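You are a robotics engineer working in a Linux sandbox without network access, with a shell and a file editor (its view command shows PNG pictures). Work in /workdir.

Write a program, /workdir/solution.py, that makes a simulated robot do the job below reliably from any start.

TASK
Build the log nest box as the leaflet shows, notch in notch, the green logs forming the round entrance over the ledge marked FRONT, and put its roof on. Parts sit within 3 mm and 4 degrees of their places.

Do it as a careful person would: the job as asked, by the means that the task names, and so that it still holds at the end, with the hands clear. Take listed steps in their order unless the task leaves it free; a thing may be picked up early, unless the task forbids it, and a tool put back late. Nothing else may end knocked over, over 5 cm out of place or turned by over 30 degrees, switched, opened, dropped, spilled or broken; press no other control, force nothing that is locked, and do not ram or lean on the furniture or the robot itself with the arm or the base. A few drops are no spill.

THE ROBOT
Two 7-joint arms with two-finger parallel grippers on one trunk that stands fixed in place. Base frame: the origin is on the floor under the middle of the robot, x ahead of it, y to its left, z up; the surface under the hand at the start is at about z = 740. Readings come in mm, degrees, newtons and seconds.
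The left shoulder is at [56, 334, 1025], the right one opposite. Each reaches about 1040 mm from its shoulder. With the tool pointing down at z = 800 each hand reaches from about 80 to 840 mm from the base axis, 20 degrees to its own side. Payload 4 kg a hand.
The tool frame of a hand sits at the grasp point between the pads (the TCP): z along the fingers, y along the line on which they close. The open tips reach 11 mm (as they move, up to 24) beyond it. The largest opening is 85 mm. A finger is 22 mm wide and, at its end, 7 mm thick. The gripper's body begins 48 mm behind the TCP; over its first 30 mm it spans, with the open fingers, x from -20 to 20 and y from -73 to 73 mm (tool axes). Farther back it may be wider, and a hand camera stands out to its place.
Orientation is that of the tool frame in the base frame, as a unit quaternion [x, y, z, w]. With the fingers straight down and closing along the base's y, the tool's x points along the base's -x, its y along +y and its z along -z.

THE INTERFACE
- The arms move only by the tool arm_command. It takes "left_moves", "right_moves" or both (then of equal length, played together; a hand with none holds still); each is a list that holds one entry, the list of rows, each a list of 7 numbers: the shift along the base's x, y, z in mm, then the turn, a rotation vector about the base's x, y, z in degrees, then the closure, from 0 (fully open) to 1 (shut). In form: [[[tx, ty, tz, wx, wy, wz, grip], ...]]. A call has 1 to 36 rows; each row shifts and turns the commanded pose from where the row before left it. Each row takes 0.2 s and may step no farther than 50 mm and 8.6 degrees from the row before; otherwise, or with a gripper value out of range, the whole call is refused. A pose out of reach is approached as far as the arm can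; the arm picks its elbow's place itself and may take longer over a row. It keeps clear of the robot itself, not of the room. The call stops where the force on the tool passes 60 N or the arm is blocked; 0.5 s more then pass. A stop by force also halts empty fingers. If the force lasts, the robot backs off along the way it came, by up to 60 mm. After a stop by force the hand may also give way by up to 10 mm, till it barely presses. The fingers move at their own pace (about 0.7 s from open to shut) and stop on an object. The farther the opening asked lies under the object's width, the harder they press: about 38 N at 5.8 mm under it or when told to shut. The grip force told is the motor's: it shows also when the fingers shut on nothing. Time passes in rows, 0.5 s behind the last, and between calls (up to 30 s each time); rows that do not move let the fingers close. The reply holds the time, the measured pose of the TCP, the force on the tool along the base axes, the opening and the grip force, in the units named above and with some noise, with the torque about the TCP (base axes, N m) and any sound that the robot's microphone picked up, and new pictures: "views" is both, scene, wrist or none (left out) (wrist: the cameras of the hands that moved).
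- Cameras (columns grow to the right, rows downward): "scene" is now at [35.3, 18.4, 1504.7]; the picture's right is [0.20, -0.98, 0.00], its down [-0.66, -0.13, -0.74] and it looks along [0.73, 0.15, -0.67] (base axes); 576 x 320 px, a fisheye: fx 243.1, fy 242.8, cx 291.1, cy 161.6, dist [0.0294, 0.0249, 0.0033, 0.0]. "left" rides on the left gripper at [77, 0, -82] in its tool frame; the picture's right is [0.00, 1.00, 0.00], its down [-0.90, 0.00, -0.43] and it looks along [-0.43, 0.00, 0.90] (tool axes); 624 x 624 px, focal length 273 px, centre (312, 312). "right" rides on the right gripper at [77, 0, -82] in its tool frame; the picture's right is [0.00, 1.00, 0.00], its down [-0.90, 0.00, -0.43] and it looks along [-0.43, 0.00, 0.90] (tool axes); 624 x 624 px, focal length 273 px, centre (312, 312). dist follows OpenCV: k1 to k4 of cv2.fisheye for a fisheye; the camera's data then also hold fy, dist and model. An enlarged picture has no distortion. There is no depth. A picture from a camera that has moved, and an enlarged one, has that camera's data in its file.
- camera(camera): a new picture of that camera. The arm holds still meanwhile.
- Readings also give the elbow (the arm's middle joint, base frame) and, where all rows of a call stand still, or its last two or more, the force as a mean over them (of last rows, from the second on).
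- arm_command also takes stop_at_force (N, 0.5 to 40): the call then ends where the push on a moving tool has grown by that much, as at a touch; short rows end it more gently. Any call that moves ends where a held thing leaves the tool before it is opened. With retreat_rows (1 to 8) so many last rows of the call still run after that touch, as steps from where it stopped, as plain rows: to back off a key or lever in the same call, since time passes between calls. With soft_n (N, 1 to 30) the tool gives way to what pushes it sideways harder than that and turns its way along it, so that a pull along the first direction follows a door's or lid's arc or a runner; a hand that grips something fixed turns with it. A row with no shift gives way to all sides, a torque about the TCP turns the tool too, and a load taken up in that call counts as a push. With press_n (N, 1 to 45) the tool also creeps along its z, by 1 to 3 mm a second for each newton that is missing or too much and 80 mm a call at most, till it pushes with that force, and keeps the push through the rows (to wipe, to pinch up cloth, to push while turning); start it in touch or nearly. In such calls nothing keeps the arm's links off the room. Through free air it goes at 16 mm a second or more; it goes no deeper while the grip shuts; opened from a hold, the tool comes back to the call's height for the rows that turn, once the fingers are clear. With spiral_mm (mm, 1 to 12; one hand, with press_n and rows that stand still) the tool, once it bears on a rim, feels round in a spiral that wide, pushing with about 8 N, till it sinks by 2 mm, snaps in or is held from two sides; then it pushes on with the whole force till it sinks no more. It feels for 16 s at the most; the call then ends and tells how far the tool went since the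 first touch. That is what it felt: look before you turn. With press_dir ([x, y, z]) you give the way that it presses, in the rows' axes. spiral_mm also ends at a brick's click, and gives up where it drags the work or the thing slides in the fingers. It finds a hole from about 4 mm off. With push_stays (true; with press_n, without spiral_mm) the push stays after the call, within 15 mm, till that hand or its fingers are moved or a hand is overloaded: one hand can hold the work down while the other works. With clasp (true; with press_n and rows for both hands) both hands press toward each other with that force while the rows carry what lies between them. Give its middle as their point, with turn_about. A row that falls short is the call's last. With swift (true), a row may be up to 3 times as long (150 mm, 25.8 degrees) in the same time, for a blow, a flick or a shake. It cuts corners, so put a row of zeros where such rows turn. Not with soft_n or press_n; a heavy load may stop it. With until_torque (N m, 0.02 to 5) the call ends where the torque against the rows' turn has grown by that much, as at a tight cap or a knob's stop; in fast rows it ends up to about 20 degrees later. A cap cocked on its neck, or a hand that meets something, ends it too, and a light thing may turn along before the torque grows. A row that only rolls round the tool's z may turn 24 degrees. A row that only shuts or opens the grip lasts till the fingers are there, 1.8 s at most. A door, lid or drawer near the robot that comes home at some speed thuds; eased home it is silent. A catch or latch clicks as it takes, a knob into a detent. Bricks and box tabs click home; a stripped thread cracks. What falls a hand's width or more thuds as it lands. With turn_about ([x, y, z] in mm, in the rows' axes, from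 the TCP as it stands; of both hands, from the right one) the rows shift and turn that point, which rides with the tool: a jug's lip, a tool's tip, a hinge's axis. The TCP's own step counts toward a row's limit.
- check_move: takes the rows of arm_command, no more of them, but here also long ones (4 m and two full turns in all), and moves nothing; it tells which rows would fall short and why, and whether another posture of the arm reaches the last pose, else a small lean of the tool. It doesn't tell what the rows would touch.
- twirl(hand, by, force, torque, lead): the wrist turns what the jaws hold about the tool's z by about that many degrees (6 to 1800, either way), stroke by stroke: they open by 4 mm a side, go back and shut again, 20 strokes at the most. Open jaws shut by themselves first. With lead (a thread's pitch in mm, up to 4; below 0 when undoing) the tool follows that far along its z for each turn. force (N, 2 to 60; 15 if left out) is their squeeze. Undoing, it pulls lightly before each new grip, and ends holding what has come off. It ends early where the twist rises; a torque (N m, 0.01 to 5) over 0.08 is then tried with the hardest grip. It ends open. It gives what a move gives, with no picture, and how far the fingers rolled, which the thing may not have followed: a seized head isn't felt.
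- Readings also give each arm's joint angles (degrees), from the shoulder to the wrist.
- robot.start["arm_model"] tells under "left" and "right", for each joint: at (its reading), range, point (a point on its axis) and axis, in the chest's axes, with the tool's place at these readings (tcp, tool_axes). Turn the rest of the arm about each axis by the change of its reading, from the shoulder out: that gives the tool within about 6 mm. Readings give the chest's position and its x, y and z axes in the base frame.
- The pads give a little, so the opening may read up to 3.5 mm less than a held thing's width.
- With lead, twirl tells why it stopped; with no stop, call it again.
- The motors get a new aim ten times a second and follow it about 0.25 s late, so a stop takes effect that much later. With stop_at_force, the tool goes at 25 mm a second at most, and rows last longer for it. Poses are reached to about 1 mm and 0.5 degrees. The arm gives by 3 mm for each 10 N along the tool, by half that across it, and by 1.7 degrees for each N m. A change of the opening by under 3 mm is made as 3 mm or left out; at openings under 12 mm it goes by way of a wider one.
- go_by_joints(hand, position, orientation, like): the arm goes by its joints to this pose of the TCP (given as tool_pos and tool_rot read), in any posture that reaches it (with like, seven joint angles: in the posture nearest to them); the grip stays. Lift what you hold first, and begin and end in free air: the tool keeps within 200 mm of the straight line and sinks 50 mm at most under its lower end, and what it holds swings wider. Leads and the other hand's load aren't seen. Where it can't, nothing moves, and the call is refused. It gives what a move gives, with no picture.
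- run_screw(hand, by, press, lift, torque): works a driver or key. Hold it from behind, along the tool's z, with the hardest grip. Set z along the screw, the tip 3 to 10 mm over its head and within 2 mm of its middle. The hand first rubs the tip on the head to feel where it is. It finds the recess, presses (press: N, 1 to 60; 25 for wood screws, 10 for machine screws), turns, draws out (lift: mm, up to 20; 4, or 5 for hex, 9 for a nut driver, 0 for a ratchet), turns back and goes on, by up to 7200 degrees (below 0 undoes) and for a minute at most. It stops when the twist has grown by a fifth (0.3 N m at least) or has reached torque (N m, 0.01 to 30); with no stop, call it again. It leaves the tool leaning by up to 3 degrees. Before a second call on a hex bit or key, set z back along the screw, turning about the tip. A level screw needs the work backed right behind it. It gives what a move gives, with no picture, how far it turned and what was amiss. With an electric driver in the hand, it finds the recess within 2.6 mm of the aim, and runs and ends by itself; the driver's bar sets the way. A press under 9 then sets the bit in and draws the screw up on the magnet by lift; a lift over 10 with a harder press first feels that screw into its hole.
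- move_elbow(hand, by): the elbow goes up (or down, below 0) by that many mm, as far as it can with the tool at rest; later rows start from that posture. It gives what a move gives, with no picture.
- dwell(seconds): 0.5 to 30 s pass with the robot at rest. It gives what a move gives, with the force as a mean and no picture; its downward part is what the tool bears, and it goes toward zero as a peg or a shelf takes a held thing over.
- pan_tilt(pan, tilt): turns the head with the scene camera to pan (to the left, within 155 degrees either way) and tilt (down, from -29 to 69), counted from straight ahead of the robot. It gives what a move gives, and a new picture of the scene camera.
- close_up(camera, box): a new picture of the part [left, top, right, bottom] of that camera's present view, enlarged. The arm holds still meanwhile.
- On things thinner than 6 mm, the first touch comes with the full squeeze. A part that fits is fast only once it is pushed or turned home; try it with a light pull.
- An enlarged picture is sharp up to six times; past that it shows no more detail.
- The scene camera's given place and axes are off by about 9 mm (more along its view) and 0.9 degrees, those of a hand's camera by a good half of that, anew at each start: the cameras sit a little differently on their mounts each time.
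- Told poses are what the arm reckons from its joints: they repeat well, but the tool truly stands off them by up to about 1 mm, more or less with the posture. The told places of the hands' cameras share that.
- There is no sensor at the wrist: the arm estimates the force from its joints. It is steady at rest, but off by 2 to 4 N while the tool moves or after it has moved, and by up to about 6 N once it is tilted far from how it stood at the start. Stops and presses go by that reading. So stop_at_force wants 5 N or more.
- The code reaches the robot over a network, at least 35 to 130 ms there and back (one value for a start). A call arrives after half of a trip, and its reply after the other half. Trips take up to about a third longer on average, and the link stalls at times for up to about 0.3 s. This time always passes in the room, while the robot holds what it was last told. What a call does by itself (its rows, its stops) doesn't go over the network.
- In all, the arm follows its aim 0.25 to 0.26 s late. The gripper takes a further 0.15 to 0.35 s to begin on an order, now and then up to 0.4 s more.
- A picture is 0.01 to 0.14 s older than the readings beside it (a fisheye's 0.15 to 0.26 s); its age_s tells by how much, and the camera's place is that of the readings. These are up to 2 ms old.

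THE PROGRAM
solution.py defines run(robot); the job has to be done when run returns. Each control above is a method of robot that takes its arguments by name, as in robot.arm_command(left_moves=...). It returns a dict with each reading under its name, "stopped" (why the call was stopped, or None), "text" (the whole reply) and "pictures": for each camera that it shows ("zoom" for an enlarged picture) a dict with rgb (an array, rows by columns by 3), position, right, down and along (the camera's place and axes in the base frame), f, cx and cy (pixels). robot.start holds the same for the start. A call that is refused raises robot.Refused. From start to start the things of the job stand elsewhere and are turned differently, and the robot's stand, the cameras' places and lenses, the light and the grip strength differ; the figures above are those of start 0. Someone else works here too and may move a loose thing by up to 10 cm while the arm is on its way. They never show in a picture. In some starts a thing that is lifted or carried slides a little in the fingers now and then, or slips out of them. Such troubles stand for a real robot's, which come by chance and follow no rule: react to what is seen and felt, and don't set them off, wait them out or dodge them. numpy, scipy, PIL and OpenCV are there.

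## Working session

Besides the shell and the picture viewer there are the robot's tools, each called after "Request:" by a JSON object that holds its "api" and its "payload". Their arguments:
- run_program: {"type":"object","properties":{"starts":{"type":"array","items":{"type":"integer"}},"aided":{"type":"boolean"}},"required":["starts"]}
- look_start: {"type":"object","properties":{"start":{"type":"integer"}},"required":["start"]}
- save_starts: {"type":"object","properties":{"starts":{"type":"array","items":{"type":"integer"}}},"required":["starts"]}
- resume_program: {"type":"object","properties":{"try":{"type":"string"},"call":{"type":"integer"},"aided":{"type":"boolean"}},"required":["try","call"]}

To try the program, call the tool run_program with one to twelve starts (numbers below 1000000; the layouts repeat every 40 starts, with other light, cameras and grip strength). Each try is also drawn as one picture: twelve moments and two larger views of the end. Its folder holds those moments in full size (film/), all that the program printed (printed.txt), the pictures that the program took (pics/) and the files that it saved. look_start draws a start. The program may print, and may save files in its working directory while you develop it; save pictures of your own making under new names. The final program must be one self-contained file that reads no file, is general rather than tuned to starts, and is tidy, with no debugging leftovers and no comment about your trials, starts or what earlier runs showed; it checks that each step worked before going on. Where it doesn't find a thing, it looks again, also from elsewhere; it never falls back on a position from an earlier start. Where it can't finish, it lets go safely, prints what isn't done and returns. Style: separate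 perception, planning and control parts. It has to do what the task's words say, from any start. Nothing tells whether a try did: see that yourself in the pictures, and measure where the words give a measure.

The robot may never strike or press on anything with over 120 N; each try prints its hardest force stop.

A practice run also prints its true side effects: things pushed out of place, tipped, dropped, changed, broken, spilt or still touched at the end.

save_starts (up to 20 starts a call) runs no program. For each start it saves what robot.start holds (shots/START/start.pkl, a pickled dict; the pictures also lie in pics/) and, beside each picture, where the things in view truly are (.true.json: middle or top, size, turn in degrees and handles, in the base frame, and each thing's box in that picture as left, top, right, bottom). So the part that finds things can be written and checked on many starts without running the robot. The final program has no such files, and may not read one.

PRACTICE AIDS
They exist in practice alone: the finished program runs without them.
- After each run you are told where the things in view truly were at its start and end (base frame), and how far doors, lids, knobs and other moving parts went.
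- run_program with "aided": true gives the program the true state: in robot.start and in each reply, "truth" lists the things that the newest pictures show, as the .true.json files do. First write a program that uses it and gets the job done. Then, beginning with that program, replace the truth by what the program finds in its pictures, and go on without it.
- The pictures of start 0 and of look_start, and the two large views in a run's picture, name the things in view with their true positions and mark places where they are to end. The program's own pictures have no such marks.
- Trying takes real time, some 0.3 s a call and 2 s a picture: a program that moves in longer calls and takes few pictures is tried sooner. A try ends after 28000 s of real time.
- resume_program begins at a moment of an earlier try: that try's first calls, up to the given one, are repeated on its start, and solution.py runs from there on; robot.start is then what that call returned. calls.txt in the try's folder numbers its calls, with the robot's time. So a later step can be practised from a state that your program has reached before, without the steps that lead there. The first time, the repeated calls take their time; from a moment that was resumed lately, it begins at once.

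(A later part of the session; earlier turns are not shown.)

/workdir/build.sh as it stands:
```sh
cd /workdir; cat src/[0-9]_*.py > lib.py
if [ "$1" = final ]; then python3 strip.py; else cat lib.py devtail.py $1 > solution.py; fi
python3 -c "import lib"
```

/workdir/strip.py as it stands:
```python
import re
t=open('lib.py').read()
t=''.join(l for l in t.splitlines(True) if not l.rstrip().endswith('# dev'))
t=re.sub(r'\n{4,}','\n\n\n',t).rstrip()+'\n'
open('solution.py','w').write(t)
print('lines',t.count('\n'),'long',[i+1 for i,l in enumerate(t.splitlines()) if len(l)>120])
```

```bash
cd /workdir && cat src/4_planning.py
```

```text
# ======================================================================================
# Planning
# ======================================================================================

PITCHES = (0, 10, 20, 30, 38, 45, 52, 60)
LEANS = (0, -3, 3, -6, 6)   # of a part about its length as it is set in, to gain reach
BERTH = 14.0                # the room that travelling keeps
BEHIND = 140.0              # the hands cross the table no farther behind the box's axis than this
AWKWARD_COST = 8.0          # of a hold at a part's end or by its top
RELAY_COST = 14.0           # of setting a part down on the way and taking it anew
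ROOM_ROUND_PART = Solid([box((-85, 85), (-45, 45), (-35, 35))]).surfaces(8.0)[0]


def tool_at(position, yaw=0.0, pitch=0.0):
    """The tool pointing down, its camera toward yaw and its fingers swung that way by pitch."""
    return frame(position, yaw, pitch, 180)


def tool_for_camera(position, yaw, pitch):
    """The tool's pose that puts its camera at a position."""
    return tool_at(position, yaw, pitch) @ frame((-77, 0, 82))


class Reach:
    """How comfortably an arm gets its tool to poses, with the elbow up."""

    def __init__(self, start, hand):
        model = start["arm_model"][hand]
        shoulder, elbow, wrist = np.array(model["point"])[[1, 3, 5]]
        self.shoulder = np.array(model["point"][0]) * (1, 1, 0) + (0, 0, shoulder[2]) + start["chest position"]
        self.upper, self.fore = np.linalg.norm(elbow - shoulder), np.linalg.norm(wrist - elbow)
        self.hand = np.linalg.norm(model["tcp"] - wrist)
        self.side = np.sign(self.shoulder[1])
        self.roll_sign = -np.sign(np.dot(model["axis"][6], np.array(model["tool_axes"])[2]))

    def wrist(self, tool):
        return tool[..., :3, 3] - self.hand * tool[..., :3, 2]

    def azimuth(self, tool):
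        out = self.wrist(tool) - self.shoulder
        return np.degrees(np.arctan2(out[..., 1], out[..., 0]))

    def posture(self, tool):
        """The reach to spare, the wrist's downward bend and the hand's roll."""
        out = self.wrist(tool) - self.shoulder
        span, level = np.linalg.norm(out, axis=-1), np.linalg.norm(out[..., :2], axis=-1)
        corner = np.arccos(np.clip((self.fore ** 2 + span ** 2 - self.upper ** 2) / (2 * self.fore * span), -1, 1))
        dip = np.arctan2(tool[..., 2, 2], (tool[..., :2, 2] * out[..., :2]).sum(axis=-1) / level)
        roll = wrap(np.degrees(np.arctan2(tool[..., 1, 0], tool[..., 0, 0])) - self.azimuth(tool))
        return self.upper + self.fore - span, np.degrees(np.arctan2(out[..., 2], level) - corner - dip), roll

    def strain(self, tool):
        """0 for an easy pose, more near full stretch or a straight wrist, infinite out of reach."""
        spare, bend, roll = self.posture(tool)
        strain = ((45 - spare).clip(0) / 14) ** 2 + ((28 - bend).clip(0) / 8) ** 2 + (roll / 150) ** 2
        return np.where((9 < spare) & (spare < 405) & (10 < bend) & (bend < 112) & (abs(roll) < 135), strain, np.inf)

    def eased(self, tool):
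        """The pose, drawn in where it is too far and pitched less where the wrist would be straight."""
        for _ in range(30):
            spare, bend, _ = self.posture(tool)
            if spare < 8:
                inward = (self.shoulder - self.wrist(tool)) * (1, 1, 0)
                tool = frame(4 * inward / np.linalg.norm(inward)) @ tool
            elif (bend < 10 or spare > 405) and tool[2, 0] > 0:
                tool = tool @ frame(pitch=3)
            else:
                break
        return tool

    def angles(self, tool):
        """The tool's yaw, counted on as the wrist's range allows, and its pitch and roll."""
        yaw, pitch, roll = Rotation.from_matrix(tool[:3, :3]).as_euler("ZYX", degrees=True)
        return np.array([self.azimuth(tool) + wrap(yaw - self.azimuth(tool)), -pitch, roll % 360])


class Skyline:
    """How high the table and some parts rise, mm by mm, with the parts grown by a margin."""

    def __init__(self, parts, margin):
        pieces = [apply(part.pose, piece) for part in parts for piece in part.kind.bulk.pieces]
        corners = np.concatenate(pieces)[:, :2]
        self.origin = np.floor(corners.min(axis=0) - margin - 3)
        self.heights = np.full(np.int32(corners.max(axis=0) + margin + 4 - self.origin), TABLE_Z + margin)
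        for piece in pieces:
            low = np.int32(piece[:, :2].min(axis=0) - margin - self.origin)
            high = np.int32(piece[:, :2].max(axis=0) + margin + 2 - self.origin)
            window = slice(low[0], high[0]), slice(low[1], high[1])
            cells = np.moveaxis(np.mgrid[window], 0, -1) + self.origin
            outline, faces = ConvexHull(piece[:, :2]).equations, ConvexHull(piece).equations
            faces = faces[faces[:, 2] > 0.02]
            top = ((margin - faces[:, 3] - cells @ faces[:, :2].T) / faces[:, 2]).min(axis=-1)
            inside = (cells @ outline[:, :2].T + outline[:, 2]).max(axis=-1) <= margin
            self.heights[window] = np.maximum(self.heights[window], top.clip(max=piece[:, 2].max() + margin) * inside)

    def headroom(self, poses, points):
        """How far the points could sink from each pose; below 0, how far they have to rise."""
        if poses.ndim > 2:
            return np.array([self.headroom(pose, points) for pose in poses])
        return self.clearances(poses, points).min()

    def clearances(self, pose, points):
        """How high above the skyline a pose puts each point."""
        points = apply(pose, points)
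        cells = np.rint(points[:, :2] - self.origin).astype(int).clip(0, np.array(self.heights.shape) - 1)
        return points[:, 2] - self.heights[cells[:, 0], cells[:, 1]]


def covered(part, others):
    """Whether a part reaches under another, so that it can't be lifted."""
    near = [other for other in others if distance(other.pose, part.pose) < 220]
    return bool(near) and Skyline(near, -3.0).headroom(part.pose, part.kind.skin) < -20


def hovering(tool, points, skyline):
    """The pose straight above the given one at which the points just clear the skyline."""
    return raised(tool, max(-skyline.headroom(tool, points), 0))


def route(reach, start, goal, points, skyline, back_limit, floor=TABLE_Z):
    """Poses from start to goal along which the points clear the skyline and the floor."""
    def line(a, b):
        ends = [np.concatenate([tool[:3, 3], reach.angles(tool)]) for tool in (a, b)]
        span = np.abs(ends[1] - ends[0])
        count = int(max(np.linalg.norm(span[:2]) / 12, span[3:].max() / 4)) + 2
        return [frame(point[:3], *point[3:]) for point in np.linspace(*ends, count)]

    def in_front(tool):
        return frame((min(back_limit - apply(tool, points)[:, 0].max(), 0), 0, 0)) @ tool

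    crossing = line(start, goal)
    if len(crossing) > 4:
        crossing = [in_front(tool) for tool in line(in_front(start), in_front(goal))]
    poses = np.array(line(start, crossing[0]) + crossing + line(crossing[-1], goal))
    for _ in range(2):
        lowest = apply(poses, points)[..., 2].min(axis=1)
        heights = poses[:, 2, 3] + np.maximum(-skyline.headroom(poses, points), floor - lowest).clip(0)
        heights = np.minimum(np.maximum.accumulate(heights), np.maximum.accumulate(heights[::-1])[::-1])
        gone = np.cumsum(np.linalg.norm(np.diff(poses[:, :2, 3], axis=0, prepend=poses[:1, :2, 3]), axis=1))
        poses[:, 2, 3] = (heights - 0.8 * np.abs(gone - gone[:, None])).max(axis=1)
        poses = np.array([reach.eased(tool) for tool in poses])
    return [*poses, goal]


def viewing_poses(reach, point, height, back_limit, count=5):
    """Tool poses at a height that see a point from ways as unlike each other as the arm can take."""
    poses = []
    for yaw, pitch in itertools.product(range(-160, 161, 20), (0, 15, 30, 45)):
        pose = tool_for_camera(point, yaw, pitch)
        sight = pose[:3, :3] @ (-0.23, 0, 0.97)
        pose = frame(sight * (height - pose[2, 3]) / sight[2]) @ pose
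        if reach.strain(pose) < 2.5 and max(apply(pose, HAND_FITTINGS[0])[:, 0]) < back_limit:
            poses.append(pose)
    chosen = sorted(poses, key=lambda pose: abs(heading(pose)))[:1]
    while len(chosen) < min(count, len(poses)):
        chosen.append(max(poses, key=lambda pose: min(np.linalg.norm(step_between(pose, other)[3:])
                                                      for other in chosen)))
    return sorted(chosen, key=heading)


def stereo_poses(reach, pose):
    """A pose and two beside it, for telling depth."""
    inward = np.sign(reach.shoulder - reach.wrist(pose))
    return [pose, frame((0, 28 * inward[1], 0)) @ pose, frame((-28, 0, 0)) @ pose]


def survey_poses(reach, round_=0):
    """Tool poses that look over an arm's side of the table; each round looks from other places."""
    shift, yaw = ((0, 0), (-45, -25), (55, 25))[round_ % 3]
    places = ((580, 460), (750, 400), (750, 190), (580, 260), (580, 50))
    return [tool_for_camera((x - abs(shift), reach.side * (y + shift), TABLE_Z + 360), reach.side * yaw, 15)
            for x, y in places]


@functools.cache
def holds(kind):
    """The tool's poses on a part, in the part's frame, and how awkward each is."""
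    plain = [(offset, kind.tip_z, pitch, (offset / 30) ** 2) for offset in kind.offsets for pitch in PITCHES]
    awkward = [(*place, pitch, AWKWARD_COST) for place in kind.awkward for pitch in PITCHES[:6:2]]
    to_tcp = frame((0, 0, 10 - finger_reach(kind.width)))
    poses, costs = [], []
    for yaw, (offset, tip_z, pitch, cost) in itertools.product((0,) if kind.two_way else (0, 180), plain + awkward):
        z = tip_z + 10 * np.cos(np.radians(pitch)) + 11 * np.sin(np.radians(pitch))
        poses.append(frame(yaw=yaw) @ tool_at((offset, 0, z), 0, pitch) @ to_tcp)
        costs.append(((pitch - 15) / 28) ** 2 + cost)
    return np.array(poses), np.array(costs)


def cheapest(costs):
    return np.unravel_index(costs.argmin(), costs.shape)


def resembling(tools, tool):
    return (np.linalg.norm(tools[..., :3, 3] - tool[:3, 3], axis=-1) < 8) & (tools[..., :3, 2] @ tool[:3, 2] > 0.98)


class Access:
    """What it costs each hand, with each hold, to take a part from a pose or to leave it there."""

    def __init__(self, reaches, kind, pose, skylines, leans=(0,)):
        self.tools = stances(kind, pose, leans)[:, None] @ holds(kind)[0]
        above = raised(self.tools, kind.drop_in + BERTH + 2)
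        strain = np.array([np.maximum(reach.strain(self.tools), reach.strain(above)) for reach in reaches])
        self.openings = np.zeros(self.tools.shape[:2])
        for opening in kind.openings:
            untried = np.isfinite(strain).any(axis=0) & (self.openings == 0)
            clear = [skyline.headroom(self.tools[untried], hand_skin(opening)) >= 0 for skyline in skylines]
            self.openings[untried] = opening * np.all(clear, axis=0)
        tightness = np.where(self.openings > 0, ((kind.openings[0] - self.openings) / 5) ** 2, np.inf)
        self.by_stance = strain + tightness + (np.resize(leans, (len(self.tools), 1)) / 2.2) ** 2
        self.costs = self.by_stance.min(axis=1) + holds(kind)[1] / 2

    def rule_out(self, tools):
        """Bars the holds that would bring the tool to these poses."""
        for tool in tools:
            self.costs[:, resembling(self.tools, tool).any(axis=0)] = np.inf

    def grip(self, hand, hold):
        """The tool's pose and the opening that suit a hand and a hold best."""
        stance = self.by_stance[hand, :, hold].argmin()
        return self.tools[stance, hold], self.openings[stance, hold]


class Handover:
    """What it costs each hand, with each hold, to pass a part to the other, which takes it a quarter turn round.

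    The part lies along x at the meeting place, and each hand slants to its own side.
    """

    def __init__(self, reaches, kind, turns, places):
        def strain(reach, tools):
            slanted = (reach.side * tools[:, 1, 2] < -0.3) & (tools[:, 2, 2] < -0.3) & (tools[:, 0, 0] > 0)
            return np.where(slanted, reach.strain(tools), np.inf)

        def stations(tools):
            return apply(tools, [(0, 0, 14), (0, 0, -70)])[..., 0]

        gives = holds(kind)[0]
        self.costs, self.ways = np.full((2, len(gives)), np.inf), {}
        for (turned, relative), giver, place, yaw, roll in itertools.product(turns, (0, 1), places, (0, 180), (-45, 45)):
            meeting = frame(place, yaw, 0, roll)
            for stance in stances(turned, relative):
                takes, awkwardness = stance @ holds(turned)[0], holds(turned)[1]
                apart = stations(gives)[:, None] - stations(takes)
                clear = (apart * np.sign(apart[..., :1]) >= (38, 60)).all(axis=-1)
                giving = strain(reaches[giver], meeting @ gives) + holds(kind)[1] / 2
                taking = strain(reaches[1 - giver], meeting @ takes) + awkwardness / 2
                costs = np.where(clear, giving[:, None] + taking, np.inf) + (place[2] - TABLE_Z) / 25 + abs(place[1]) / 150
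                for hold in np.flatnonzero(costs.min(axis=1) < self.costs[giver]):
                    self.costs[giver, hold] = costs[hold].min()
                    self.ways[giver, hold] = meeting, Part(turned, meeting @ stance), costs[hold].argmin()


@dataclass
class Transfer:
    """One pick and place: of a part, by a hand, to a slot, to the other hand or else to a spot on the table."""
    part: Part
    hand: str
    hold: np.ndarray                    # the tool's pose in the part's frame
    opening: float
    goal: np.ndarray                    # the part's pose at the end
    slot: Slot | None = None
    onward: "Transfer | None" = None    # the other hand's share


@dataclass
class Push:
    """A shove with the shut fingertips that gets a part out of a tight place."""
    part: Part
    hand: str
    start: np.ndarray                   # the tool's poses
    end: np.ndarray
    goal: np.ndarray                    # the part's likely pose at the end


def contacts(part):
    """Points on a part's ends and sides, each with the level direction of a push there."""
    ends, sides, _ = zip(part.kind.shape.low, part.kind.shape.high)
    places = [((x, 0, 0), (-np.sign(x), 0, 0)) for x in ends]
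    places += [((x, y, 0), (0, -np.sign(y), 0)) for x in (-74, -35, 0, 35, 74) for y in sides]
    for point, inward in places:
        way = part.pose[:3, :3] @ inward * (1, 1, 0)
        if np.linalg.norm(way) > 0.5:
            yield apply(part.pose, point), way / np.linalg.norm(way)


def pushed(pose, point, way, length):
    """Where a bar slides when a point of it is pushed some length along a way."""
    lever, gyration = np.cross(point - pose[:3, 3], way)[2], 48.0
    share = length / (gyration ** 2 + lever ** 2)
    return shifted(pose, (*way * share * gyration ** 2, 0, 0, np.degrees(share * lever)))


def pushing_tools(tip, way):
    """Tool poses, leaning every way, that have the shut fingertips at about a point."""
    leans = [(0, 0)] + list(itertools.product(range(0, 360, 30), (20, 35, 50)))
    ahead = np.degrees(np.arctan2(way[1], way[0]))
    return np.array([frame(tip + (0, 0, rise), ahead + side, lean) @ tool_at((0, 0, finger_reach(0)), spin - side)
                     for (side, lean), spin, rise in itertools.product(leans, range(0, 360, 45), (-4, 3))])


class Planner:
    """Chooses which part goes where next, and how."""

    def __init__(self, reaches, base, top):
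        self.hands, self.reaches = list(reaches), list(reaches.values())
        self.base, self.top, self.slots = base, top, leaflet()
        self.finished = [base] + [Part(slot.kind, base.pose @ slot.pose) for slot in self.slots]
        self.after_step = {slot.step: Skyline(self.finished[:index + 2], 5.0)
                           for index, slot in enumerate(self.slots[:-1])}
        self.after_step[self.slots[-1].step] = self.after_step[self.slots[-2].step]
        self.placing = {}
        for count, slot in enumerate(self.slots, 2):
            access = Access(self.reaches, slot.kind, base.pose @ slot.pose, [Skyline(self.finished[:count], 1.0)], LEANS)
            access.costs[:, holds(slot.kind)[1] >= AWKWARD_COST] = np.inf
            self.placing[slot] = access
        self.loose, self.built, self.picking = [], [], {}
        self.fruitless = []     # tool poses at which a grip or a push came to nothing

    def next_step(self, loose, built):
        """The next transfer or push: strays are laid on the table, fallen parts stood up, and then slots filled."""
        self.loose, self.built = loose, built
        present = Skyline(built + loose, 1.0)
        self.picking = {part: Access(self.reaches, part.kind, part.pose, [present]) for part in loose}
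        for part, access in self.picking.items():
            access.rule_out(self.fruitless)
            if covered(part, built + self.others(part)):
                access.costs += np.inf
        for part in sorted(filter(Part.astray, loose), key=lambda part: -part.pose[2, 3]):
            if step := self.relay(part, 0) or self.freeing(part):
                return step
        slots = self.slots[len(built) - 1:]
        needed, there = Counter(slot.kind for slot in slots), Counter(part.kind for part in loose)
        for part in loose:
            if there[part.kind] > needed[part.kind] and not part.astray():
                turns = [turn for turn in part.kind.turns if (needed - there)[turn[0]]] or part.kind.turns
                if step := self.turning(part, turns) or self.freeing(part):
                    return step
        return self.building(slots)

    def transfer(self, part, hand, hold, tool, **ending):
        """The transfer that takes a loose part and brings the tool to a pose."""
        taking, opening = self.picking[part].grip(hand, hold)
        on_part = inverse(part.pose) @ taking
        return Transfer(part, self.hands[hand], on_part, opening, tool @ inverse(on_part), **ending)

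    def placement(self, part, placing, slot=None):
        costs = self.picking[part].costs + placing.costs
        if np.isinf(costs).all():
            return None
        return self.transfer(part, *cheapest(costs), placing.grip(*cheapest(costs))[0], slot=slot)

    def building(self, slots):
        """A transfer toward filling the first slot, unless a part has to be got out of the growing box's way."""
        @functools.cache
        def later(part, step):
            if step > 2 and distance(part.pose, self.base.pose) > 340:
                return later(part, 2)
            return Access(self.reaches, part.kind, part.pose, [self.after_step[step]])

        costs = np.full((len(self.loose), len(slots)), 1e4)
        for (i, part), (j, slot) in itertools.product(enumerate(self.loose), enumerate(slots)):
            if part.kind is slot.kind and not part.astray():
                picks, places = (later(part, slot.step) if j else self.picking[part]).costs, self.placing[slot].costs
                relayed = RELAY_COST + places.min() + min(picks.min(), RELAY_COST if j else 1e3)
                crowding = np.exp(-distance(part.pose, self.base.pose) / 300)
                costs[i, j] = min((picks + places).min(), relayed, 1e3) + 0.1 * j * crowding
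        pairs = {slots[j]: self.loose[i] for i, j in zip(*linear_sum_assignment(costs)) if costs[i, j] < 1e4}
        for slot, part in pairs.items():
            if slot is not slots[0] and later(part, slots[0].step).costs.min() >= AWKWARD_COST:
                if rescue := self.relay(part, self.placing[slot].costs):
                    return rescue
        if slots[0] not in pairs:
            return None
        part, placing = pairs[slots[0]], self.placing[slots[0]]
        picks = self.picking[part].costs
        if (picks + placing.costs).min() >= RELAY_COST + picks.min() + placing.costs.min():
            if relay := self.relay(part, placing.costs):
                return relay
        return self.placement(part, placing, slots[0]) or self.freeing(part)

    def turning(self, part, turns):
        """A transfer toward giving a part a quarter turn about its length, from hand to hand."""
        handover = Handover(self.reaches, part.kind, turns, self.meeting_places(part))
        costs = self.picking[part].costs + handover.costs
        if np.isinf(costs).all():
            return self.relay(part, handover.costs)
        giver, hold = cheapest(costs)
        meeting, turned, taking = handover.ways[giver, hold]
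        arriving = np.full((2, len(holds(turned.kind)[0])), np.inf)
        arriving[1 - giver, taking] = 0
        spot = self.best_spot(turned, arriving, 0, part)
        if spot is None:
            return None
        on_part = holds(turned.kind)[0][taking]
        onward = Transfer(turned, self.hands[1 - giver], on_part, min(turned.kind.width + 26, 85),
                          spot.grip(1 - giver, taking)[0] @ inverse(on_part))
        return self.transfer(part, giver, hold, meeting @ holds(part.kind)[0][hold], onward=onward)

    def meeting_places(self, part):
        """Points at which two slanted hands could meet, each as low as the other parts allow."""
        tools = [frame(roll=-45 * reach.side) @ tool_at((x, 0, 20), 0, pitch)
                 for reach in self.reaches for x, pitch in ((-40, 38), (0, 15), (50, 0))]
        room = np.concatenate([apply(tool, hand_skin(50)) for tool in tools] + [ROOM_ROUND_PART])
        places = np.array([frame((self.base.pose[0, 3] + x, y, TABLE_Z))
                           for x in (-120, -70, -20, 30) for y in range(-360, 361, 45)])
        heights = -Skyline(self.built + self.others(part), 1.5 * BERTH).headroom(places, room)
        return places[:, :3, 3] + np.outer(heights, (0, 0, 1))

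    def freeing(self, part):
        """A step toward getting the fingers at a part: a neighbour is taken away, or else the part is pushed."""
        def gap(other):
            return other.kind.bulk.distance(apply(inverse(other.pose) @ part.pose, part.kind.skin)).min()

        alone = Access(self.reaches, part.kind, part.pose, [Skyline(self.built, 1.0)])
        alone.rule_out(self.fruitless)
        if np.isinf(self.picking[part].costs).all() and np.isfinite(alone.costs).any():
            for other in sorted(self.others(part), key=gap):
                if gap(other) < other.kind.elbow_room and (relay := self.relay(other, 0)):
                    return relay
        return self.pushing(part)

    def pushing(self, part):
        """The push that leaves a part freest without driving it into the box."""
        def crowding(pose):
            return np.exp(-nearby.query(apply(pose, skin)[:, :2])[0] / 25).mean()

        def jam(skyline, pose):
            return (skyline.clearances(pose, skin) < -2).mean() - (skyline.clearances(part.pose, skin) < -2).mean()

        around, skin = self.built + self.others(part), part.kind.skin
        nearby = KDTree(np.concatenate([apply(other.pose, other.kind.skin)[:, :2] for other in around]))
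        fixed, filled, kept_off, own = (Skyline(parts, margin) for parts, margin in
                                        ((self.built, -2.0), (around, -2.0), (around, 2.0), ([part], 2.0)))
        options = []
        for point, way in contacts(part):
            tools = pushing_tools(point - 18 * way, way)
            usable = [own.headroom(tools, hand_skin(0)) >= 0] + [~resembling(tools, tool) for tool in self.fruitless]
            tools, strain = tools[np.all(usable, axis=0)], 0.0
            for travel in range(0, 121, 10):
                moved, pose = frame(way * travel) @ tools, pushed(part.pose, point, way, max(travel - 10, 0))
                strain = np.maximum(strain, [reach.strain(moved) for reach in self.reaches])
                clear = np.isfinite(strain).any(axis=0)
                clear[clear] = kept_off.headroom(moved[clear], hand_skin(0)) >= 0
                tools, moved, strain = tools[clear], moved[clear], strain[:, clear]
                if (not clear.any() or jam(fixed, pose) > 0.01 or abs(deviation(part.pose, pose)[5]) > 40
                        or not self.within_bounds(part.kind, pose, 5) and travel > 20):
                    break
                if travel > 20:
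                    effort = strain / 60 + np.arccos(-tools[:, 2, 2]) / 20 + (tools[:, 2, 3] - point[2]) / 1000
                    hand, index = cheapest(effort)
                    options.append((crowding(pose) + 2 * max(jam(filled, pose), 0) + travel / 1500 + effort.min(),
                                    Push(part, self.hands[hand], tools[index], moved[index], pose)))
        return min(options, key=lambda pair: pair[0], default=(0, None))[1]

    def within_bounds(self, kind, poses, margin):
        """Whether a part at each pose would be well on the table and not too far behind the box."""
        corners = apply(poses, kind.bulk.pieces[0])
        return ((self.top.distance(corners).max(axis=-1) < -margin)
                & (corners[..., 0].max(axis=-1) < self.base.pose[0, 3] + BEHIND + 45 - margin))

    def others(self, part):
        return [other for other in self.loose if other is not part]

    def relay(self, part, onward):
        """A transfer to a free spot from which the part can go on at the onward costs, if there is one."""
        spot = self.best_spot(part, self.picking[part].costs, onward, part)
        return spot and self.placement(part, spot)

    def best_spot(self, part, arriving, onward, leaving):
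        """The access to the free spot that is cheapest to come to and to go on from, once a loose part has left."""
        def cost(access):
            return (arriving + access.costs).min() + (access.costs + onward).min()

        def rough_cost(spot):
            return cost(Access(self.reaches, part.kind, spot, [])) + distance(spot, part.pose) / 300

        if np.isinf(arriving).all():
            return None
        others = self.others(leaving)
        skylines = [Skyline(self.finished[:-1] + others, 3.0)]
        spots = sorted(self.free_spots(part.kind, others), key=rough_cost)[:40]
        best = min((Access(self.reaches, part.kind, spot, skylines) for spot in spots), key=cost, default=None)
        return best if best and np.isfinite(cost(best)) else None

    def free_spots(self, kind, others):
        """Poses on the table at which a part would have room all round, even beside the finished box."""
        skyline = Skyline(self.finished + others, kind.elbow_room)
        grid = itertools.product(np.arange(-240, BEHIND, 30), np.arange(-570, 571, 30),
                                 range(-90, 90 if kind.two_way else 270, 30))
        spots = np.array([resting(kind, *apply(self.base.pose, (x, y, 0))[:2], yaw) for x, y, yaw in grid])
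        spots = spots[self.within_bounds(kind, spots, 40)]
        return list(spots[skyline.headroom(spots, kind.skin) > -kind.elbow_room - 0.5])
```

```bash
cd /workdir && cat src/5_control.py devtail.py
```

```text
# ======================================================================================
# Control
# ======================================================================================

class Stopped(Exception):
    """A move ended before its goal."""


class Dropped(Stopped):
    """The held part left the fingers."""


class Arm:
    """One arm: it keeps the commanded pose and turns goals into smooth rows."""

    def __init__(self, robot, hand):
        self.robot, self.hand = robot, hand
        self.reach = Reach(robot.start, hand)
        self.mount_error, self.tint = np.zeros(6), np.zeros(2)
        self.read(robot.start)
        self.commanded = self.pose
        self.closure = 1 - min(self.opening, 85.0) / 85

    def read(self, reply):
        self.pose = np.eye(4)
        self.pose[:3, :3] = Rotation.from_quat(reply[f"{self.hand}_tool_rot"]).as_matrix()
        self.pose[:3, 3] = reply[f"{self.hand}_tool_pos"]
        self.opening = reply[f"{self.hand}_gripper_width"]
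        self.joints = reply[f"{self.hand}_joint angles"]
        self.force = np.array(reply[f"{self.hand}_ft_force"])

    def view_of(self, reply):
        view = View(reply["pictures"][self.hand], self.pose, self.opening)
        return view.balance(self.tint).calibrate(self.mount_error)

    def rows_to(self, goals, speed):
        """Rows that ease along straight lines through the goals, at speed mm a row."""
        poses = np.array([self.commanded, *goals])
        points = np.array([[*pose[:3, 3], *self.reach.angles(pose)] for pose in poses])
        rolled = self.reach.azimuth(self.commanded) + self.reach.roll_sign * self.joints[6]
        points[0, 3] = rolled + wrap(points[0, 3] - rolled)
        steps, wrist_steps = np.diff(points, axis=0), np.diff(self.reach.wrist(poses), axis=0)
        lengths = np.max([np.linalg.norm(steps[:, :3], axis=1) / speed, np.linalg.norm(wrist_steps, axis=1) / 42,
                          np.abs(steps[:, 3:]).sum(axis=1) / 7.5], axis=0)
        times = np.cumsum([0, *(lengths + 1e-6)])
        ticks = np.linspace(0, times[-1], int(times[-1]) + 2)
        ticks = np.convolve(np.pad(ticks, 2, mode="edge"), (0.25, 0.5, 0.25), "valid")
        path = [frame(p[:3], *p[3:]) for p in np.transpose([np.interp(ticks, times, c) for c in points.T])]
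        return [[*map(float, step_between(a, b)), self.closure] for a, b in zip(path, path[1:])]

    def send(self, rows, look=False, **options):
        options.update({f"{self.hand}_moves": [rows], "views": "wrist" if look else "none"})
        try:
            reply = self.robot.arm_command(**options)
        except self.robot.Refused as refusal:
            self.commanded = self.pose
            raise Stopped(str(refusal)) from refusal
        self.read(reply)
        if reply["stopped"]:
            self.commanded = self.pose
            raise (Dropped if "left the tool" in reply["stopped"] else Stopped)(reply["stopped"])
        return self.view_of(reply) if look else None

    def move(self, *goals, opening=None, speed=36.0, look=False, **options):
        """Goes through the goals at speed mm a row; with look, it gives the view from the last."""
        if opening is not None:
            self.closure = 1 - opening / 85
        rows = self.rows_to(goals, speed)
        for first in range(0, len(rows), 36):
            view = self.send(rows[first:first + 36], look and first + 36 >= len(rows), **options)
        self.commanded = goals[-1]
        if "stop_at_force" not in options:
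            drift = step_between(self.commanded, self.pose)
            self.commanded = shifted(self.commanded, drift * (0.6 if np.abs(drift).max() < 3 else 1))
        return view

    def feel_to(self, *goals, force=10.0):
        """Goes slowly through the goals, or to a touch; tells whether it touched."""
        try:
            self.move(*goals, speed=4.5, stop_at_force=force)
        except Dropped:
            raise
        except Stopped:
            return True
        return False

    def bear_down(self):
        """Presses down with a light push; gives the view from there."""
        view = self.send([[0.0] * 6 + [self.closure]] * 8, True, press_n=14.0, press_dir=[0, 0, -1])
        self.commanded = self.pose
        return view

    def rise(self, by, **options):
        return self.move(self.reach.eased(raised(self.commanded, by)), speed=14, **options)

    def back_off(self, by):
        """Draws the hand back along its fingers."""
        self.move(self.reach.eased(self.commanded @ frame((0, 0, -by))), speed=20)

    def grip(self, opening, look=False):
        self.closure = 1 - opening / 85
        return self.send([[0.0] * 6 + [self.closure]], look)


class Grasp:
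    """A part in a hand; it follows how the part slides in the fingers."""

    SAG = 12.0      # how far the part may hang lower than is known, on the way

    def __init__(self, arm, kind, hold, view, refuge):
        self.arm, self.kind, self.hold = arm, kind, hold
        self.refuge = refuge        # where the part can be set down if something goes wrong
        self.first_hold, self.first_view = hold, view
        self.firm = True

    def load(self):
        """Points of the space that the part may take up, in the tool frame."""
        down = self.arm.commanded[:3, :3].T @ (0, 0, -self.SAG)
        skin = apply(inverse(self.hold), self.kind.skin)
        return np.concatenate([skin, skin + down])

    def holding(self):
        return self.arm.closure == 1 and self.arm.opening > 8

    def check(self, view):
        """Finds how the part now sits in the fingers."""
        if not self.holding():
            raise Dropped("the fingers are empty")
        moved = slide(self.first_view, view, self.kind, self.first_view.tool @ inverse(self.first_hold))
        self.firm = moved is not None and moved[2, 3] > -11
        if moved is not None:
            self.hold = inverse(moved) @ self.first_hold

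    def height_over(self, goal):
        return self.arm.pose[2, 3] - (goal @ self.hold)[2, 3]

    def let_down(self, goal):
        """Lowers the part onto a pose by feel; gives how high above the pose it comes to bear."""
        arm, tool = self.arm, goal @ self.hold
        touched = arm.feel_to(raised(tool, arm.commanded[2, 3] - tool[2, 3]), raised(tool, -1.5))
        trace("  set", touched, deviation(goal, arm.pose @ inverse(self.hold)), arm.force)  # dev
        if touched or self.height_over(goal) > 1.5:
            self.check(arm.bear_down())
            trace("  borne", deviation(goal, arm.pose @ inverse(self.hold)), arm.force)  # dev
        return self.height_over(goal)

    def seat(self, goal):
        """Lets the part into its notches, trying a little to each side if it bears on a rim."""
        for along, across in ((0, 0), (0, 1.5), (0, -1.5), (2.5, 0), (-2.5, 0), (4.5, 0), (-4.5, 0)):
            height = self.let_down(goal @ frame((along, across, 0)))
            if height < 2.5:
                return True
            self.arm.rise(20)
            if height > self.kind.drop_in + 6 or not self.firm:
                break
        return False




# ---- development recorder (not part of the final program)
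import pickle, base64, resource, time
_run = run
_STATE = None
class _Rec:
    def __init__(s, r):
        s._r = r; s.start = dict(_STATE['start'], **r.start) if _STATE else r.start
        s.Refused = r.Refused; s.log = [('start', {}, s._strip(s.start))]
    def _strip(s, r):
        d = {k: v for k, v in r.items() if k not in ('pictures', 'text')}
        d['pictures'] = {c: {k: v for k, v in p.items() if k != 'rgb'} for c, p in r.get('pictures', {}).items()}
        return d
    def __getattr__(s, name):
        f = getattr(s._r, name)
        def call(**kw):
            r = f(**kw); s.log.append((name, kw, s._strip(r))); return r
        return call
def _state(b, rec):
    return dict(call=len(rec.log) - 1, start=rec.log[0][2], cal={h: (a.mount_error, a.tint) for h, a in b.arms.items()}, bases=dict(b.bases),
                top=b.planner.top.pieces, built=len(b.built), loose=[(KINDS.index(p.kind), p.pose.copy()) for p in b.loose],
                out=[a.hand for a in b.out], closure={h: a.closure for h, a in b.arms.items()})
def _restore(b, st):
    for h, (m, t) in st['cal'].items(): b.arms[h].mount_error, b.arms[h].tint = m, t
    b.bases = st['bases']
    b.planner = Planner({h: a.reach for h, a in b.arms.items()}, Part(BASE, b.bases['left']), Solid(st['top']))
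    b.built = b.planner.finished[:st['built']]
    b.loose = [Part(KINDS[k], p) for k, p in st['loose']]
    b.out = [b.arms[h] for h in st['out']]
    for h, c in st.get('closure', {}).items(): b.arms[h].closure = c
def run(robot):
    global trace, _REC
    _REC = rec = _Rec(robot); out = open('trace.txt', 'w'); np.set_printoptions(suppress=True, linewidth=200)
    states = []
    def trace(*words):
        print(len(rec.log) - 1, *[np.round(w, 1) if isinstance(w, np.ndarray) else round(float(w), 2) if isinstance(w, (float, np.floating)) else w for w in words], file=out, flush=True)
    init = Builder.__init__
    def remember(self, *a):
        init(self, *a); rec.builder = self
    Builder.__init__ = remember
    def dumping(cls, name):
        f = getattr(cls, name)
        def g(self, *a, **k):
            states.append(dict(_state(rec.builder, rec), at=name, args=[x for x in a if isinstance(x, np.ndarray)])); return f(self, *a, **k)
        setattr(cls, name, g)
    dumping(Planner, 'next_step'); dumping(Builder, 'recover'); dumping(Builder, 'search')
    if _STATE:
        def bearings(self):
            _restore(self, _STATE)
            if _STATE['at'] == 'recover': self.recover()
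            if _STATE['at'] == 'search': self.search(*_STATE['args'])
        Builder.get_bearings = bearings
    try:
        _run(rec)
    finally:
        trace('END', resource.getrusage(resource.RUSAGE_SELF).ru_maxrss // 1000, 'MB', round(time.process_time()), 's cpu')
        pickle.dump(rec.log, open('log.pkl', 'wb')); pickle.dump(states, open('states.pkl', 'wb'))
```

```bash
cd /workdir && cat src/6_job.py
```

```text
# ======================================================================================
# The job
# ======================================================================================

OVER_ALL = TABLE_Z + 105    # an empty hand travels above the tallest loose part
ATTEMPTS = 24               # steps that may be spent on filling one slot
LIFT = 46.0                 # a part is lifted clear of the loose logs before it is carried


class GiveUp(Exception):
    """The job can't be finished."""


def trace(*words):  # dev
    pass  # dev
def show(parts):  # dev
    return "; ".join(f"{p.kind.name} {p.pose[:3, 3].round()} {deviation(frame(p.pose[:3, 3], heading(p.pose)), p.pose)[3:5].round()} {heading(p.pose):.0f} r{getattr(p, 'rating', 0):.2f}" for p in parts)  # dev
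for _kind, _name in zip(KINDS, "wall up down gable roof WALLFLAT GREENFLAT GABLEFLAT".split()):  # dev
    _kind.name = _name  # dev


class Builder:
    """Builds the box; it keeps what is known of the loose parts and of the box so far."""

    def __init__(self, robot):
        self.arms = {hand: Arm(robot, hand) for hand in ("left", "right")}
        self.slots = leaflet()
        self.loose, self.built = [], []
        self.bases = {}         # the base's pose as each arm reckons it
        self.out = []           # the arms that are out over the table
        self.grasp = None
        self.planner = None

    def empty_slots(self):
        return self.slots[len(self.built[1:]):]

    def missing(self):
        return still_needed([slot.kind for slot in self.empty_slots()], self.loose)

    def back_limit(self):
        return self.built[0].pose[0, 3] + BEHIND

    # ---- getting about

    def park(self, arm):
        rest = tool_at((450, arm.reach.side * 420, TABLE_Z + 290))
        arm.move(*self.way(arm, rest) if self.built else [rest])
        self.out = [other for other in self.out if other is not arm]

    def take_turn(self, arm):
        for other in self.out:
            if other is not arm:
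                self.park(other)
        self.out = [arm]

    def way(self, arm, goal, grasp=None, floor=OVER_ALL):
        """Poses that lead to the goal clear of everything known."""
        points = hand_skin(45)
        if grasp:
            points, floor = np.concatenate([hand_skin(grasp.kind.width), grasp.load()]), TABLE_Z + LIFT - grasp.SAG
        skyline = Skyline(self.built + self.loose, BERTH)
        return route(arm.reach, arm.commanded, goal, points, skyline, self.back_limit(), floor)

    def travel(self, arm, goal, grasp=None, floor=OVER_ALL, **options):
        """Goes to the goal, with the other arm out of the way; gives the view from there."""
        self.take_turn(arm)
        return arm.move(*self.way(arm, goal, grasp, floor), look=True, **options)

    # ---- finding things

    def get_bearings(self):
        """Finds the base, calibrates the hand cameras on it and finds the parts."""
        for arm in self.arms.values():
            self.park(arm)
        views = [view for arm in self.arms.values() for view in self.calibrate_on_base(arm)]
        self.built = [Part(BASE, self.bases["left"])]
        table = TableMap(views)
        self.planner = Planner({hand: arm.reach for hand, arm in self.arms.items()}, self.built[0], table.top())
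        self.loose = find_parts(table, self.missing(), self.built, self.planner.top, 0.42)
        trace("start missing", [kind.name for kind in self.missing()])  # dev

    def calibrate_on_base(self, arm):
        """Finds the base with an arm and calibrates its camera on it; gives the views that it took."""
        self.take_turn(arm)
        wide, close = [], []
        for round_ in range(3):
            views = [arm.move(pose, look=True) for pose in survey_poses(arm.reach, round_)]
            if not wide:
                arm.tint = np.median([view.table_tint() for view in views], axis=0)
                views = [view.balance(arm.tint) for view in views]
            wide += views
            if (base := find_base(wide)) is None:
                continue
            self.built = [Part(BASE, base)]
            poses = viewing_poses(arm.reach, base[:3, 3], TABLE_Z + 150 + 25 * round_, base[0, 3] + BEHIND / 2)
            close += [self.travel(arm, pose) for pose in poses]
            if result := calibrate(close + facing(wide, base, 2), base):
                arm.mount_error, base = result
                self.bases[arm.hand] = frame((*base[:2, 3], TABLE_Z), heading(base))
                trace(arm.hand, arm.mount_error, base[:3, 3], heading(base))  # dev
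                return [view.calibrate(arm.mount_error) for view in wide + close]
            arm.rise(100)
        raise GiveUp("the base was not found")

    def neighbours(self, part):
        return [other for other in self.built + self.loose if other is not part and distance(other.pose, part.pose) < 260]

    def confirm(self, part, view):
        """Refines a loose part's pose; tells whether the view shows it there."""
        others = self.neighbours(part)
        if part.astray():
            pose = locate([view], part.kind, part.pose, others, IN_PLACE, (4, 3), against_table=False)
        else:
            pose = locate([view], part.kind, part.pose, others, ON_TABLE)
        rating = support([view], part.kind, pose, others) or 0.0
        trace("  look", rating, deviation(part.pose, pose)[[0, 1, 5]])  # dev
        if rating > 0.42:
            part.pose = pose
        return rating > 0.42

    def in_box(self, hand, views, count):
        """Whether the views bear out that the slot after count built parts is filled."""
        slot, below = self.slots[count - 1], self.built[:count]
        nominal = self.bases[hand] @ slot.pose
        pose = locate(views, slot.kind, nominal, below, IN_PLACE, (4, 3), against_table=False)
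        rating = support(views, slot.kind, pose, below + self.built[count + 1:]) or 0.0
        trace("  check", deviation(nominal, pose), rating)  # dev
        return rating > 0.4

    def note_filled(self):
        self.built.append(self.planner.finished[len(self.built)])

    def take_stock(self, table, doubted, least):
        """Finds the doubted loose parts anew on the table, and the missing ones."""
        self.loose = [part for part in self.loose if part not in doubted]
        former = [part for part in doubted if not part.astray()]
        found = find_parts(table, self.missing(), self.built + self.loose, self.planner.top, least, former)
        self.loose += found
        trace("found", show([p for p in found if not any(p.kind is q.kind and distance(p.pose, q.pose) < 3 for q in doubted)]), "missing", [kind.name for kind in self.missing()])  # dev

    def take_strays(self, relief, table):
        """Finds the missing parts in a relief; those that have landed in their slots count as built."""
        found = find_strays(relief, table, self.missing(), self.built + self.loose)
        trace("strays", show(found))  # dev
        self.loose += found
        for goal in self.planner.finished[len(self.built):]:
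            seated = [part for part in found if part.kind is goal.kind and part.lies_at(goal.pose)]
            if not seated:
                break
            self.loose.remove(seated[0])
            self.note_filled()
            trace("IN ITS SLOT")  # dev

    def look_round(self, place):
        """Looks at a place from several sides, for what has changed there."""
        near = [part for part in self.built + self.loose if distance(part.pose, place) < 260]
        height = max([TABLE_Z + 170] + [part.pose[2, 3] + 80 for part in near])
        point = (*place[:2, 3], TABLE_Z + 30)
        poses = {arm: viewing_poses(arm.reach, point, height, self.back_limit()) for arm in self.arms.values()}
        arm = max(poses, key=lambda arm: 200 * len(poses[arm]) + arm.reach.side * place[1, 3])
        groups = [[self.travel(arm, goal, opening=0) for goal in stereo_poses(arm.reach, pose)] for pose in poses[arm]]
        if not groups:
            return
        table = TableMap([group[0] for group in groups])
        if distance(place, self.built[0].pose) < 170:
            for count in range(len(self.built))[1:][-2:]:
                if count < len(self.built) and not self.in_box(arm.hand, table.views, count):
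                    self.built = self.built[:count]
        self.take_stock(table, [part for part in self.loose if distance(part.pose, place) < 130], 0.65)
        if self.missing():
            self.take_strays(Relief(groups, place, self.planner.top), table)

    def survey(self, arm, round_):
        """Looks over an arm's side of the table for parts that have moved, and closer at what may be a missing one."""
        def near(view, part):
            return distance(view.camera, part.pose) < 200

        table = TableMap([self.travel(arm, pose) for pose in survey_poses(arm.reach, round_)])
        shown = [part for part in self.loose if sum(near(view, part) for view in facing(table.views, part.pose)) > 1]
        self.take_stock(table, [part for part in shown if not part.astray()], 0.6)
        for clue in find_clues(table, self.missing(), self.built + self.loose, self.planner.top)[:3]:
            if self.missing():
                trace("clue", clue[:2, 3])  # dev
                self.look_round(clue)

    def search(self, place):
        """Looks round a place and then farther, until nothing is missing."""
        self.look_round(place)
        arms = sorted(self.arms.values(), key=lambda arm: -arm.reach.side * place[1, 3])
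        for round_, arm in itertools.product(range(2), arms):
            if self.missing():
                self.survey(arm, round_)

    # ---- handling parts

    def approach(self, transfer):
        """Brings the open hand over a part; tells whether the part is where it was thought to be."""
        arm, part = self.arms[transfer.hand], transfer.part
        planned, skin = part.pose, hand_skin(transfer.opening)
        low = hovering(planned @ transfer.hold, skin, Skyline(self.built + self.loose, BERTH))
        high = arm.reach.eased(raised(low, max(OVER_ALL - apply(low, skin)[:, 2].min(), 0)))
        for goal, floor in ((high, OVER_ALL), (low, TABLE_Z)):
            if not self.confirm(part, self.travel(arm, goal, floor=floor, opening=transfer.opening)):
                self.loose.remove(part)
                self.search(planned)
                return False
            if np.abs(deviation(planned, part.pose)).max() > 5:
                return False
        return True

    def pick(self, transfer):
        """Takes the part that the hand is over and lifts it; tells whether it has it."""
        arm, part = self.arms[transfer.hand], transfer.part
        meant, tool = copy.copy(part), part.pose @ transfer.hold
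        above = raised(tool, arm.commanded[2, 3] - tool[2, 3])
        if not arm.feel_to(above, tool):
            view = arm.grip(0, look=True)
            trace("  grip", arm.opening, deviation(tool, arm.pose), arm.force)  # dev
            if part.astray():
                gripped = abs(arm.opening - part.kind.width) < 16 and arm.opening > 8
            else:
                gripped = (abs(arm.opening - part.kind.width) < 2.5 and self.confirm(part, view)
                           and abs(deviation(meant.pose, part.pose)[0]) < 3)
            if gripped:
                along, _, up = (inverse(meant.pose) @ arm.pose)[:3, 3] - transfer.hold[:3, 3]
                self.grasp = Grasp(arm, part.kind, frame((along, 0, up)) @ transfer.hold, view,
                                   refuge=transfer.goal if part.astray() else part.pose)
                self.loose.remove(part)
                uphill = part.pose[:3, 0] * part.pose[2, 0]
                arm.move(arm.reach.eased(frame(15 * uphill + (0, 0, LIFT)) @ arm.commanded), speed=14)
                return True
            arm.grip(min(max(transfer.opening, arm.opening + 8), 85))
        trace("NO GRIP")  # dev
        self.planner.fruitless.append(tool)
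        arm.move(above, speed=15)
        self.loose.remove(part)
        self.search(part.pose)
        return False

    def carry(self, goal):
        """Brings the held part over a pose, and sees how it sits in the fingers."""
        grasp = self.grasp
        hover = hovering(goal @ grasp.hold, grasp.load(), Skyline(self.built + self.loose, BERTH))
        grasp.check(self.travel(grasp.arm, hover, grasp))

    def let_go(self):
        """Opens the fingers and lifts them off the part; gives the view from there."""
        arm, kind, self.grasp = self.grasp.arm, self.grasp.kind, None
        arm.grip(min(max(kind.openings[0], arm.opening + 12), 85))
        return arm.rise(50, look=True)

    def set_down(self, goal, look_again=False):
        """Leaves the held part on the table."""
        grasp = self.grasp
        self.carry(goal)
        height = grasp.let_down(goal)
        self.let_go()
        if look_again or not grasp.firm or height > 2.5:
            self.search(goal)
        else:
            self.loose.append(Part(grasp.kind, goal))

    def set_in(self, transfer):
        """Sets the held part in its slot; if it hangs badly or doesn't go in, it is put back."""
        goal = self.bases[transfer.hand] @ inverse(self.built[0].pose) @ transfer.goal
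        self.carry(goal)
        if not self.grasp.firm or not self.grasp.seat(goal):
            trace("PUT BACK")  # dev
            self.set_down(self.grasp.refuge)
            self.look_round(goal)
        elif self.in_box(transfer.hand, [self.let_go()], len(self.built)):
            self.note_filled()
        else:
            trace("NOT SEEN IN SLOT")  # dev
            self.search(goal)

    def hand_over(self, transfer):
        """Passes the held part to the other hand, which sets it down with another face up."""
        grasp, onward = self.grasp, transfer.onward
        giver, taker = grasp.arm, self.arms[onward.hand]
        grasp.check(self.travel(giver, transfer.goal @ grasp.hold, grasp))
        if grasp.firm:
            tool = giver.pose @ inverse(grasp.hold) @ inverse(transfer.goal) @ onward.part.pose @ onward.hold
            ready = tool @ frame((0, 0, -70))
            self.out.append(taker)
            taker.move(*self.way(taker, ready @ frame((0, 0, -60)), floor=TABLE_Z), ready, opening=onward.opening)
            if not taker.feel_to(tool):
                view = taker.grip(0, look=True)
                if abs(taker.opening - onward.part.kind.width) < 2.5:
                    self.grasp = Grasp(taker, onward.part.kind, onward.hold, view, refuge=onward.goal)
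            trace("HANDOVER", self.grasp is not grasp, taker.opening, deviation(tool, taker.pose), taker.force, giver.force)  # dev
            leaver = taker if self.grasp is grasp else giver
            leaver.grip(min(leaver.opening + 24, 85))
            leaver.back_off(130)
            self.park(leaver)
        self.set_down(self.grasp.refuge)

    def push(self, push):
        """Shoves a part out of a tight place and finds where it has gone."""
        arm = self.arms[push.hand]
        above = hovering(push.start, hand_skin(0), Skyline(self.built + self.loose, BERTH))
        self.travel(arm, above, floor=TABLE_Z, opening=0)
        blocked = arm.feel_to(push.start, force=8) or arm.feel_to(push.end, force=8)
        trace("  pushed", blocked, step_between(push.end, arm.pose), arm.force)  # dev
        self.planner.fruitless.append(push.start)
        back = step_between(arm.commanded, push.start)[:3] * (1, 1, 0)
        arm.move(frame(back * min(8 / (np.linalg.norm(back) + 0.1), 1)) @ arm.commanded, speed=8)
        arm.rise(50)
        self.loose.remove(push.part)
        self.search(push.part.pose if blocked else push.goal)

    def carry_out(self, step):
        if isinstance(step, Push):
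            self.push(step)
        elif self.approach(step) and self.pick(step):
            if step.slot:
                self.set_in(step)
            elif step.onward:
                self.hand_over(step)
            else:
                self.set_down(step.goal, look_again=step.part.astray())

    # ---- the job as a whole

    def get_clear(self):
        """Draws the hands back from where they were stopped, and sets down what they still hold."""
        for arm in self.out:
            if not (self.grasp and self.grasp.arm is arm) and arm.opening > 8:
                arm.grip(min(arm.opening + 10, 85))
            arm.rise(40) if len(self.out) == 1 else arm.back_off(70)
        if self.grasp and self.grasp.holding():
            self.set_down(self.grasp.refuge)
        self.grasp = None

    def recover(self):
        """After a drop or a bump: gets clear and finds what has changed."""
        place = (self.grasp.arm if self.grasp else self.out[0]).pose
        trace("DROPPED at", place[:3, 3])  # dev
        self.get_clear()
        self.search(place)

    def next_step(self):
        """The next thing to do; if there is none, the whole table is looked over once more."""
        if not (step := self.planner.next_step(self.loose, self.built)):
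            trace("NO STEP")  # dev
            self.planner.fruitless.clear()
            self.look_round(self.built[0].pose)
            for arm in self.arms.values():
                self.survey(arm, 2)
            if self.empty_slots() and not (step := self.planner.next_step(self.loose, self.built)):
                raise GiveUp("no part that fits is within reach")
        return step

    def fill_next_slot(self):
        slot, upset = self.empty_slots()[0], False
        for _ in range(ATTEMPTS):
            try:
                if upset:
                    self.recover()
                elif step := self.next_step():
                    trace("PUSH" if isinstance(step, Push) else step.slot.name if step.slot else "TURN" if step.onward else "relay", step.part.kind.name, step.hand, step.part.pose[:3, 3], self.arms[step.hand].reach.angles(step.start if isinstance(step, Push) else step.part.pose @ step.hold), *((step.start[:3, 3], step.end[:3, 3]) if isinstance(step, Push) else (step.hold[:3, 3], step.opening)), step.goal[:3, 3] if isinstance(step, Push) or not step.slot else "")  # dev
                    self.carry_out(step)
                upset = False
            except Stopped as stop:
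                trace("STOPPED", stop)  # dev
                upset = True
            if slot not in self.empty_slots():
                return
        raise GiveUp("a part could not be set in")

    def build(self):
        self.get_bearings()
        if self.missing():
            self.search(self.built[0].pose)
        while self.empty_slots():
            self.fill_next_slot()

    def withdraw(self):
        """Ends with the hands empty and clear of the work."""
        if self.grasp:
            self.get_clear()
        for arm in self.out:
            self.park(arm)


def run(robot):
    builder = Builder(robot)
    for stage in (builder.build, builder.withdraw):
        try:
            stage()
        except (GiveUp, Stopped) as reason:
            print("Stopped early:", reason)
    if builder.empty_slots():
        print("Not done:", "; ".join(slot.name for slot in builder.empty_slots()))
```

```bash
cd /workdir && sh build.sh && free -m
```

```text
               total        used        free      shared  buff/cache   available
Mem:            3984         375        3494          13         342        3609
Swap:              0           0           0
```

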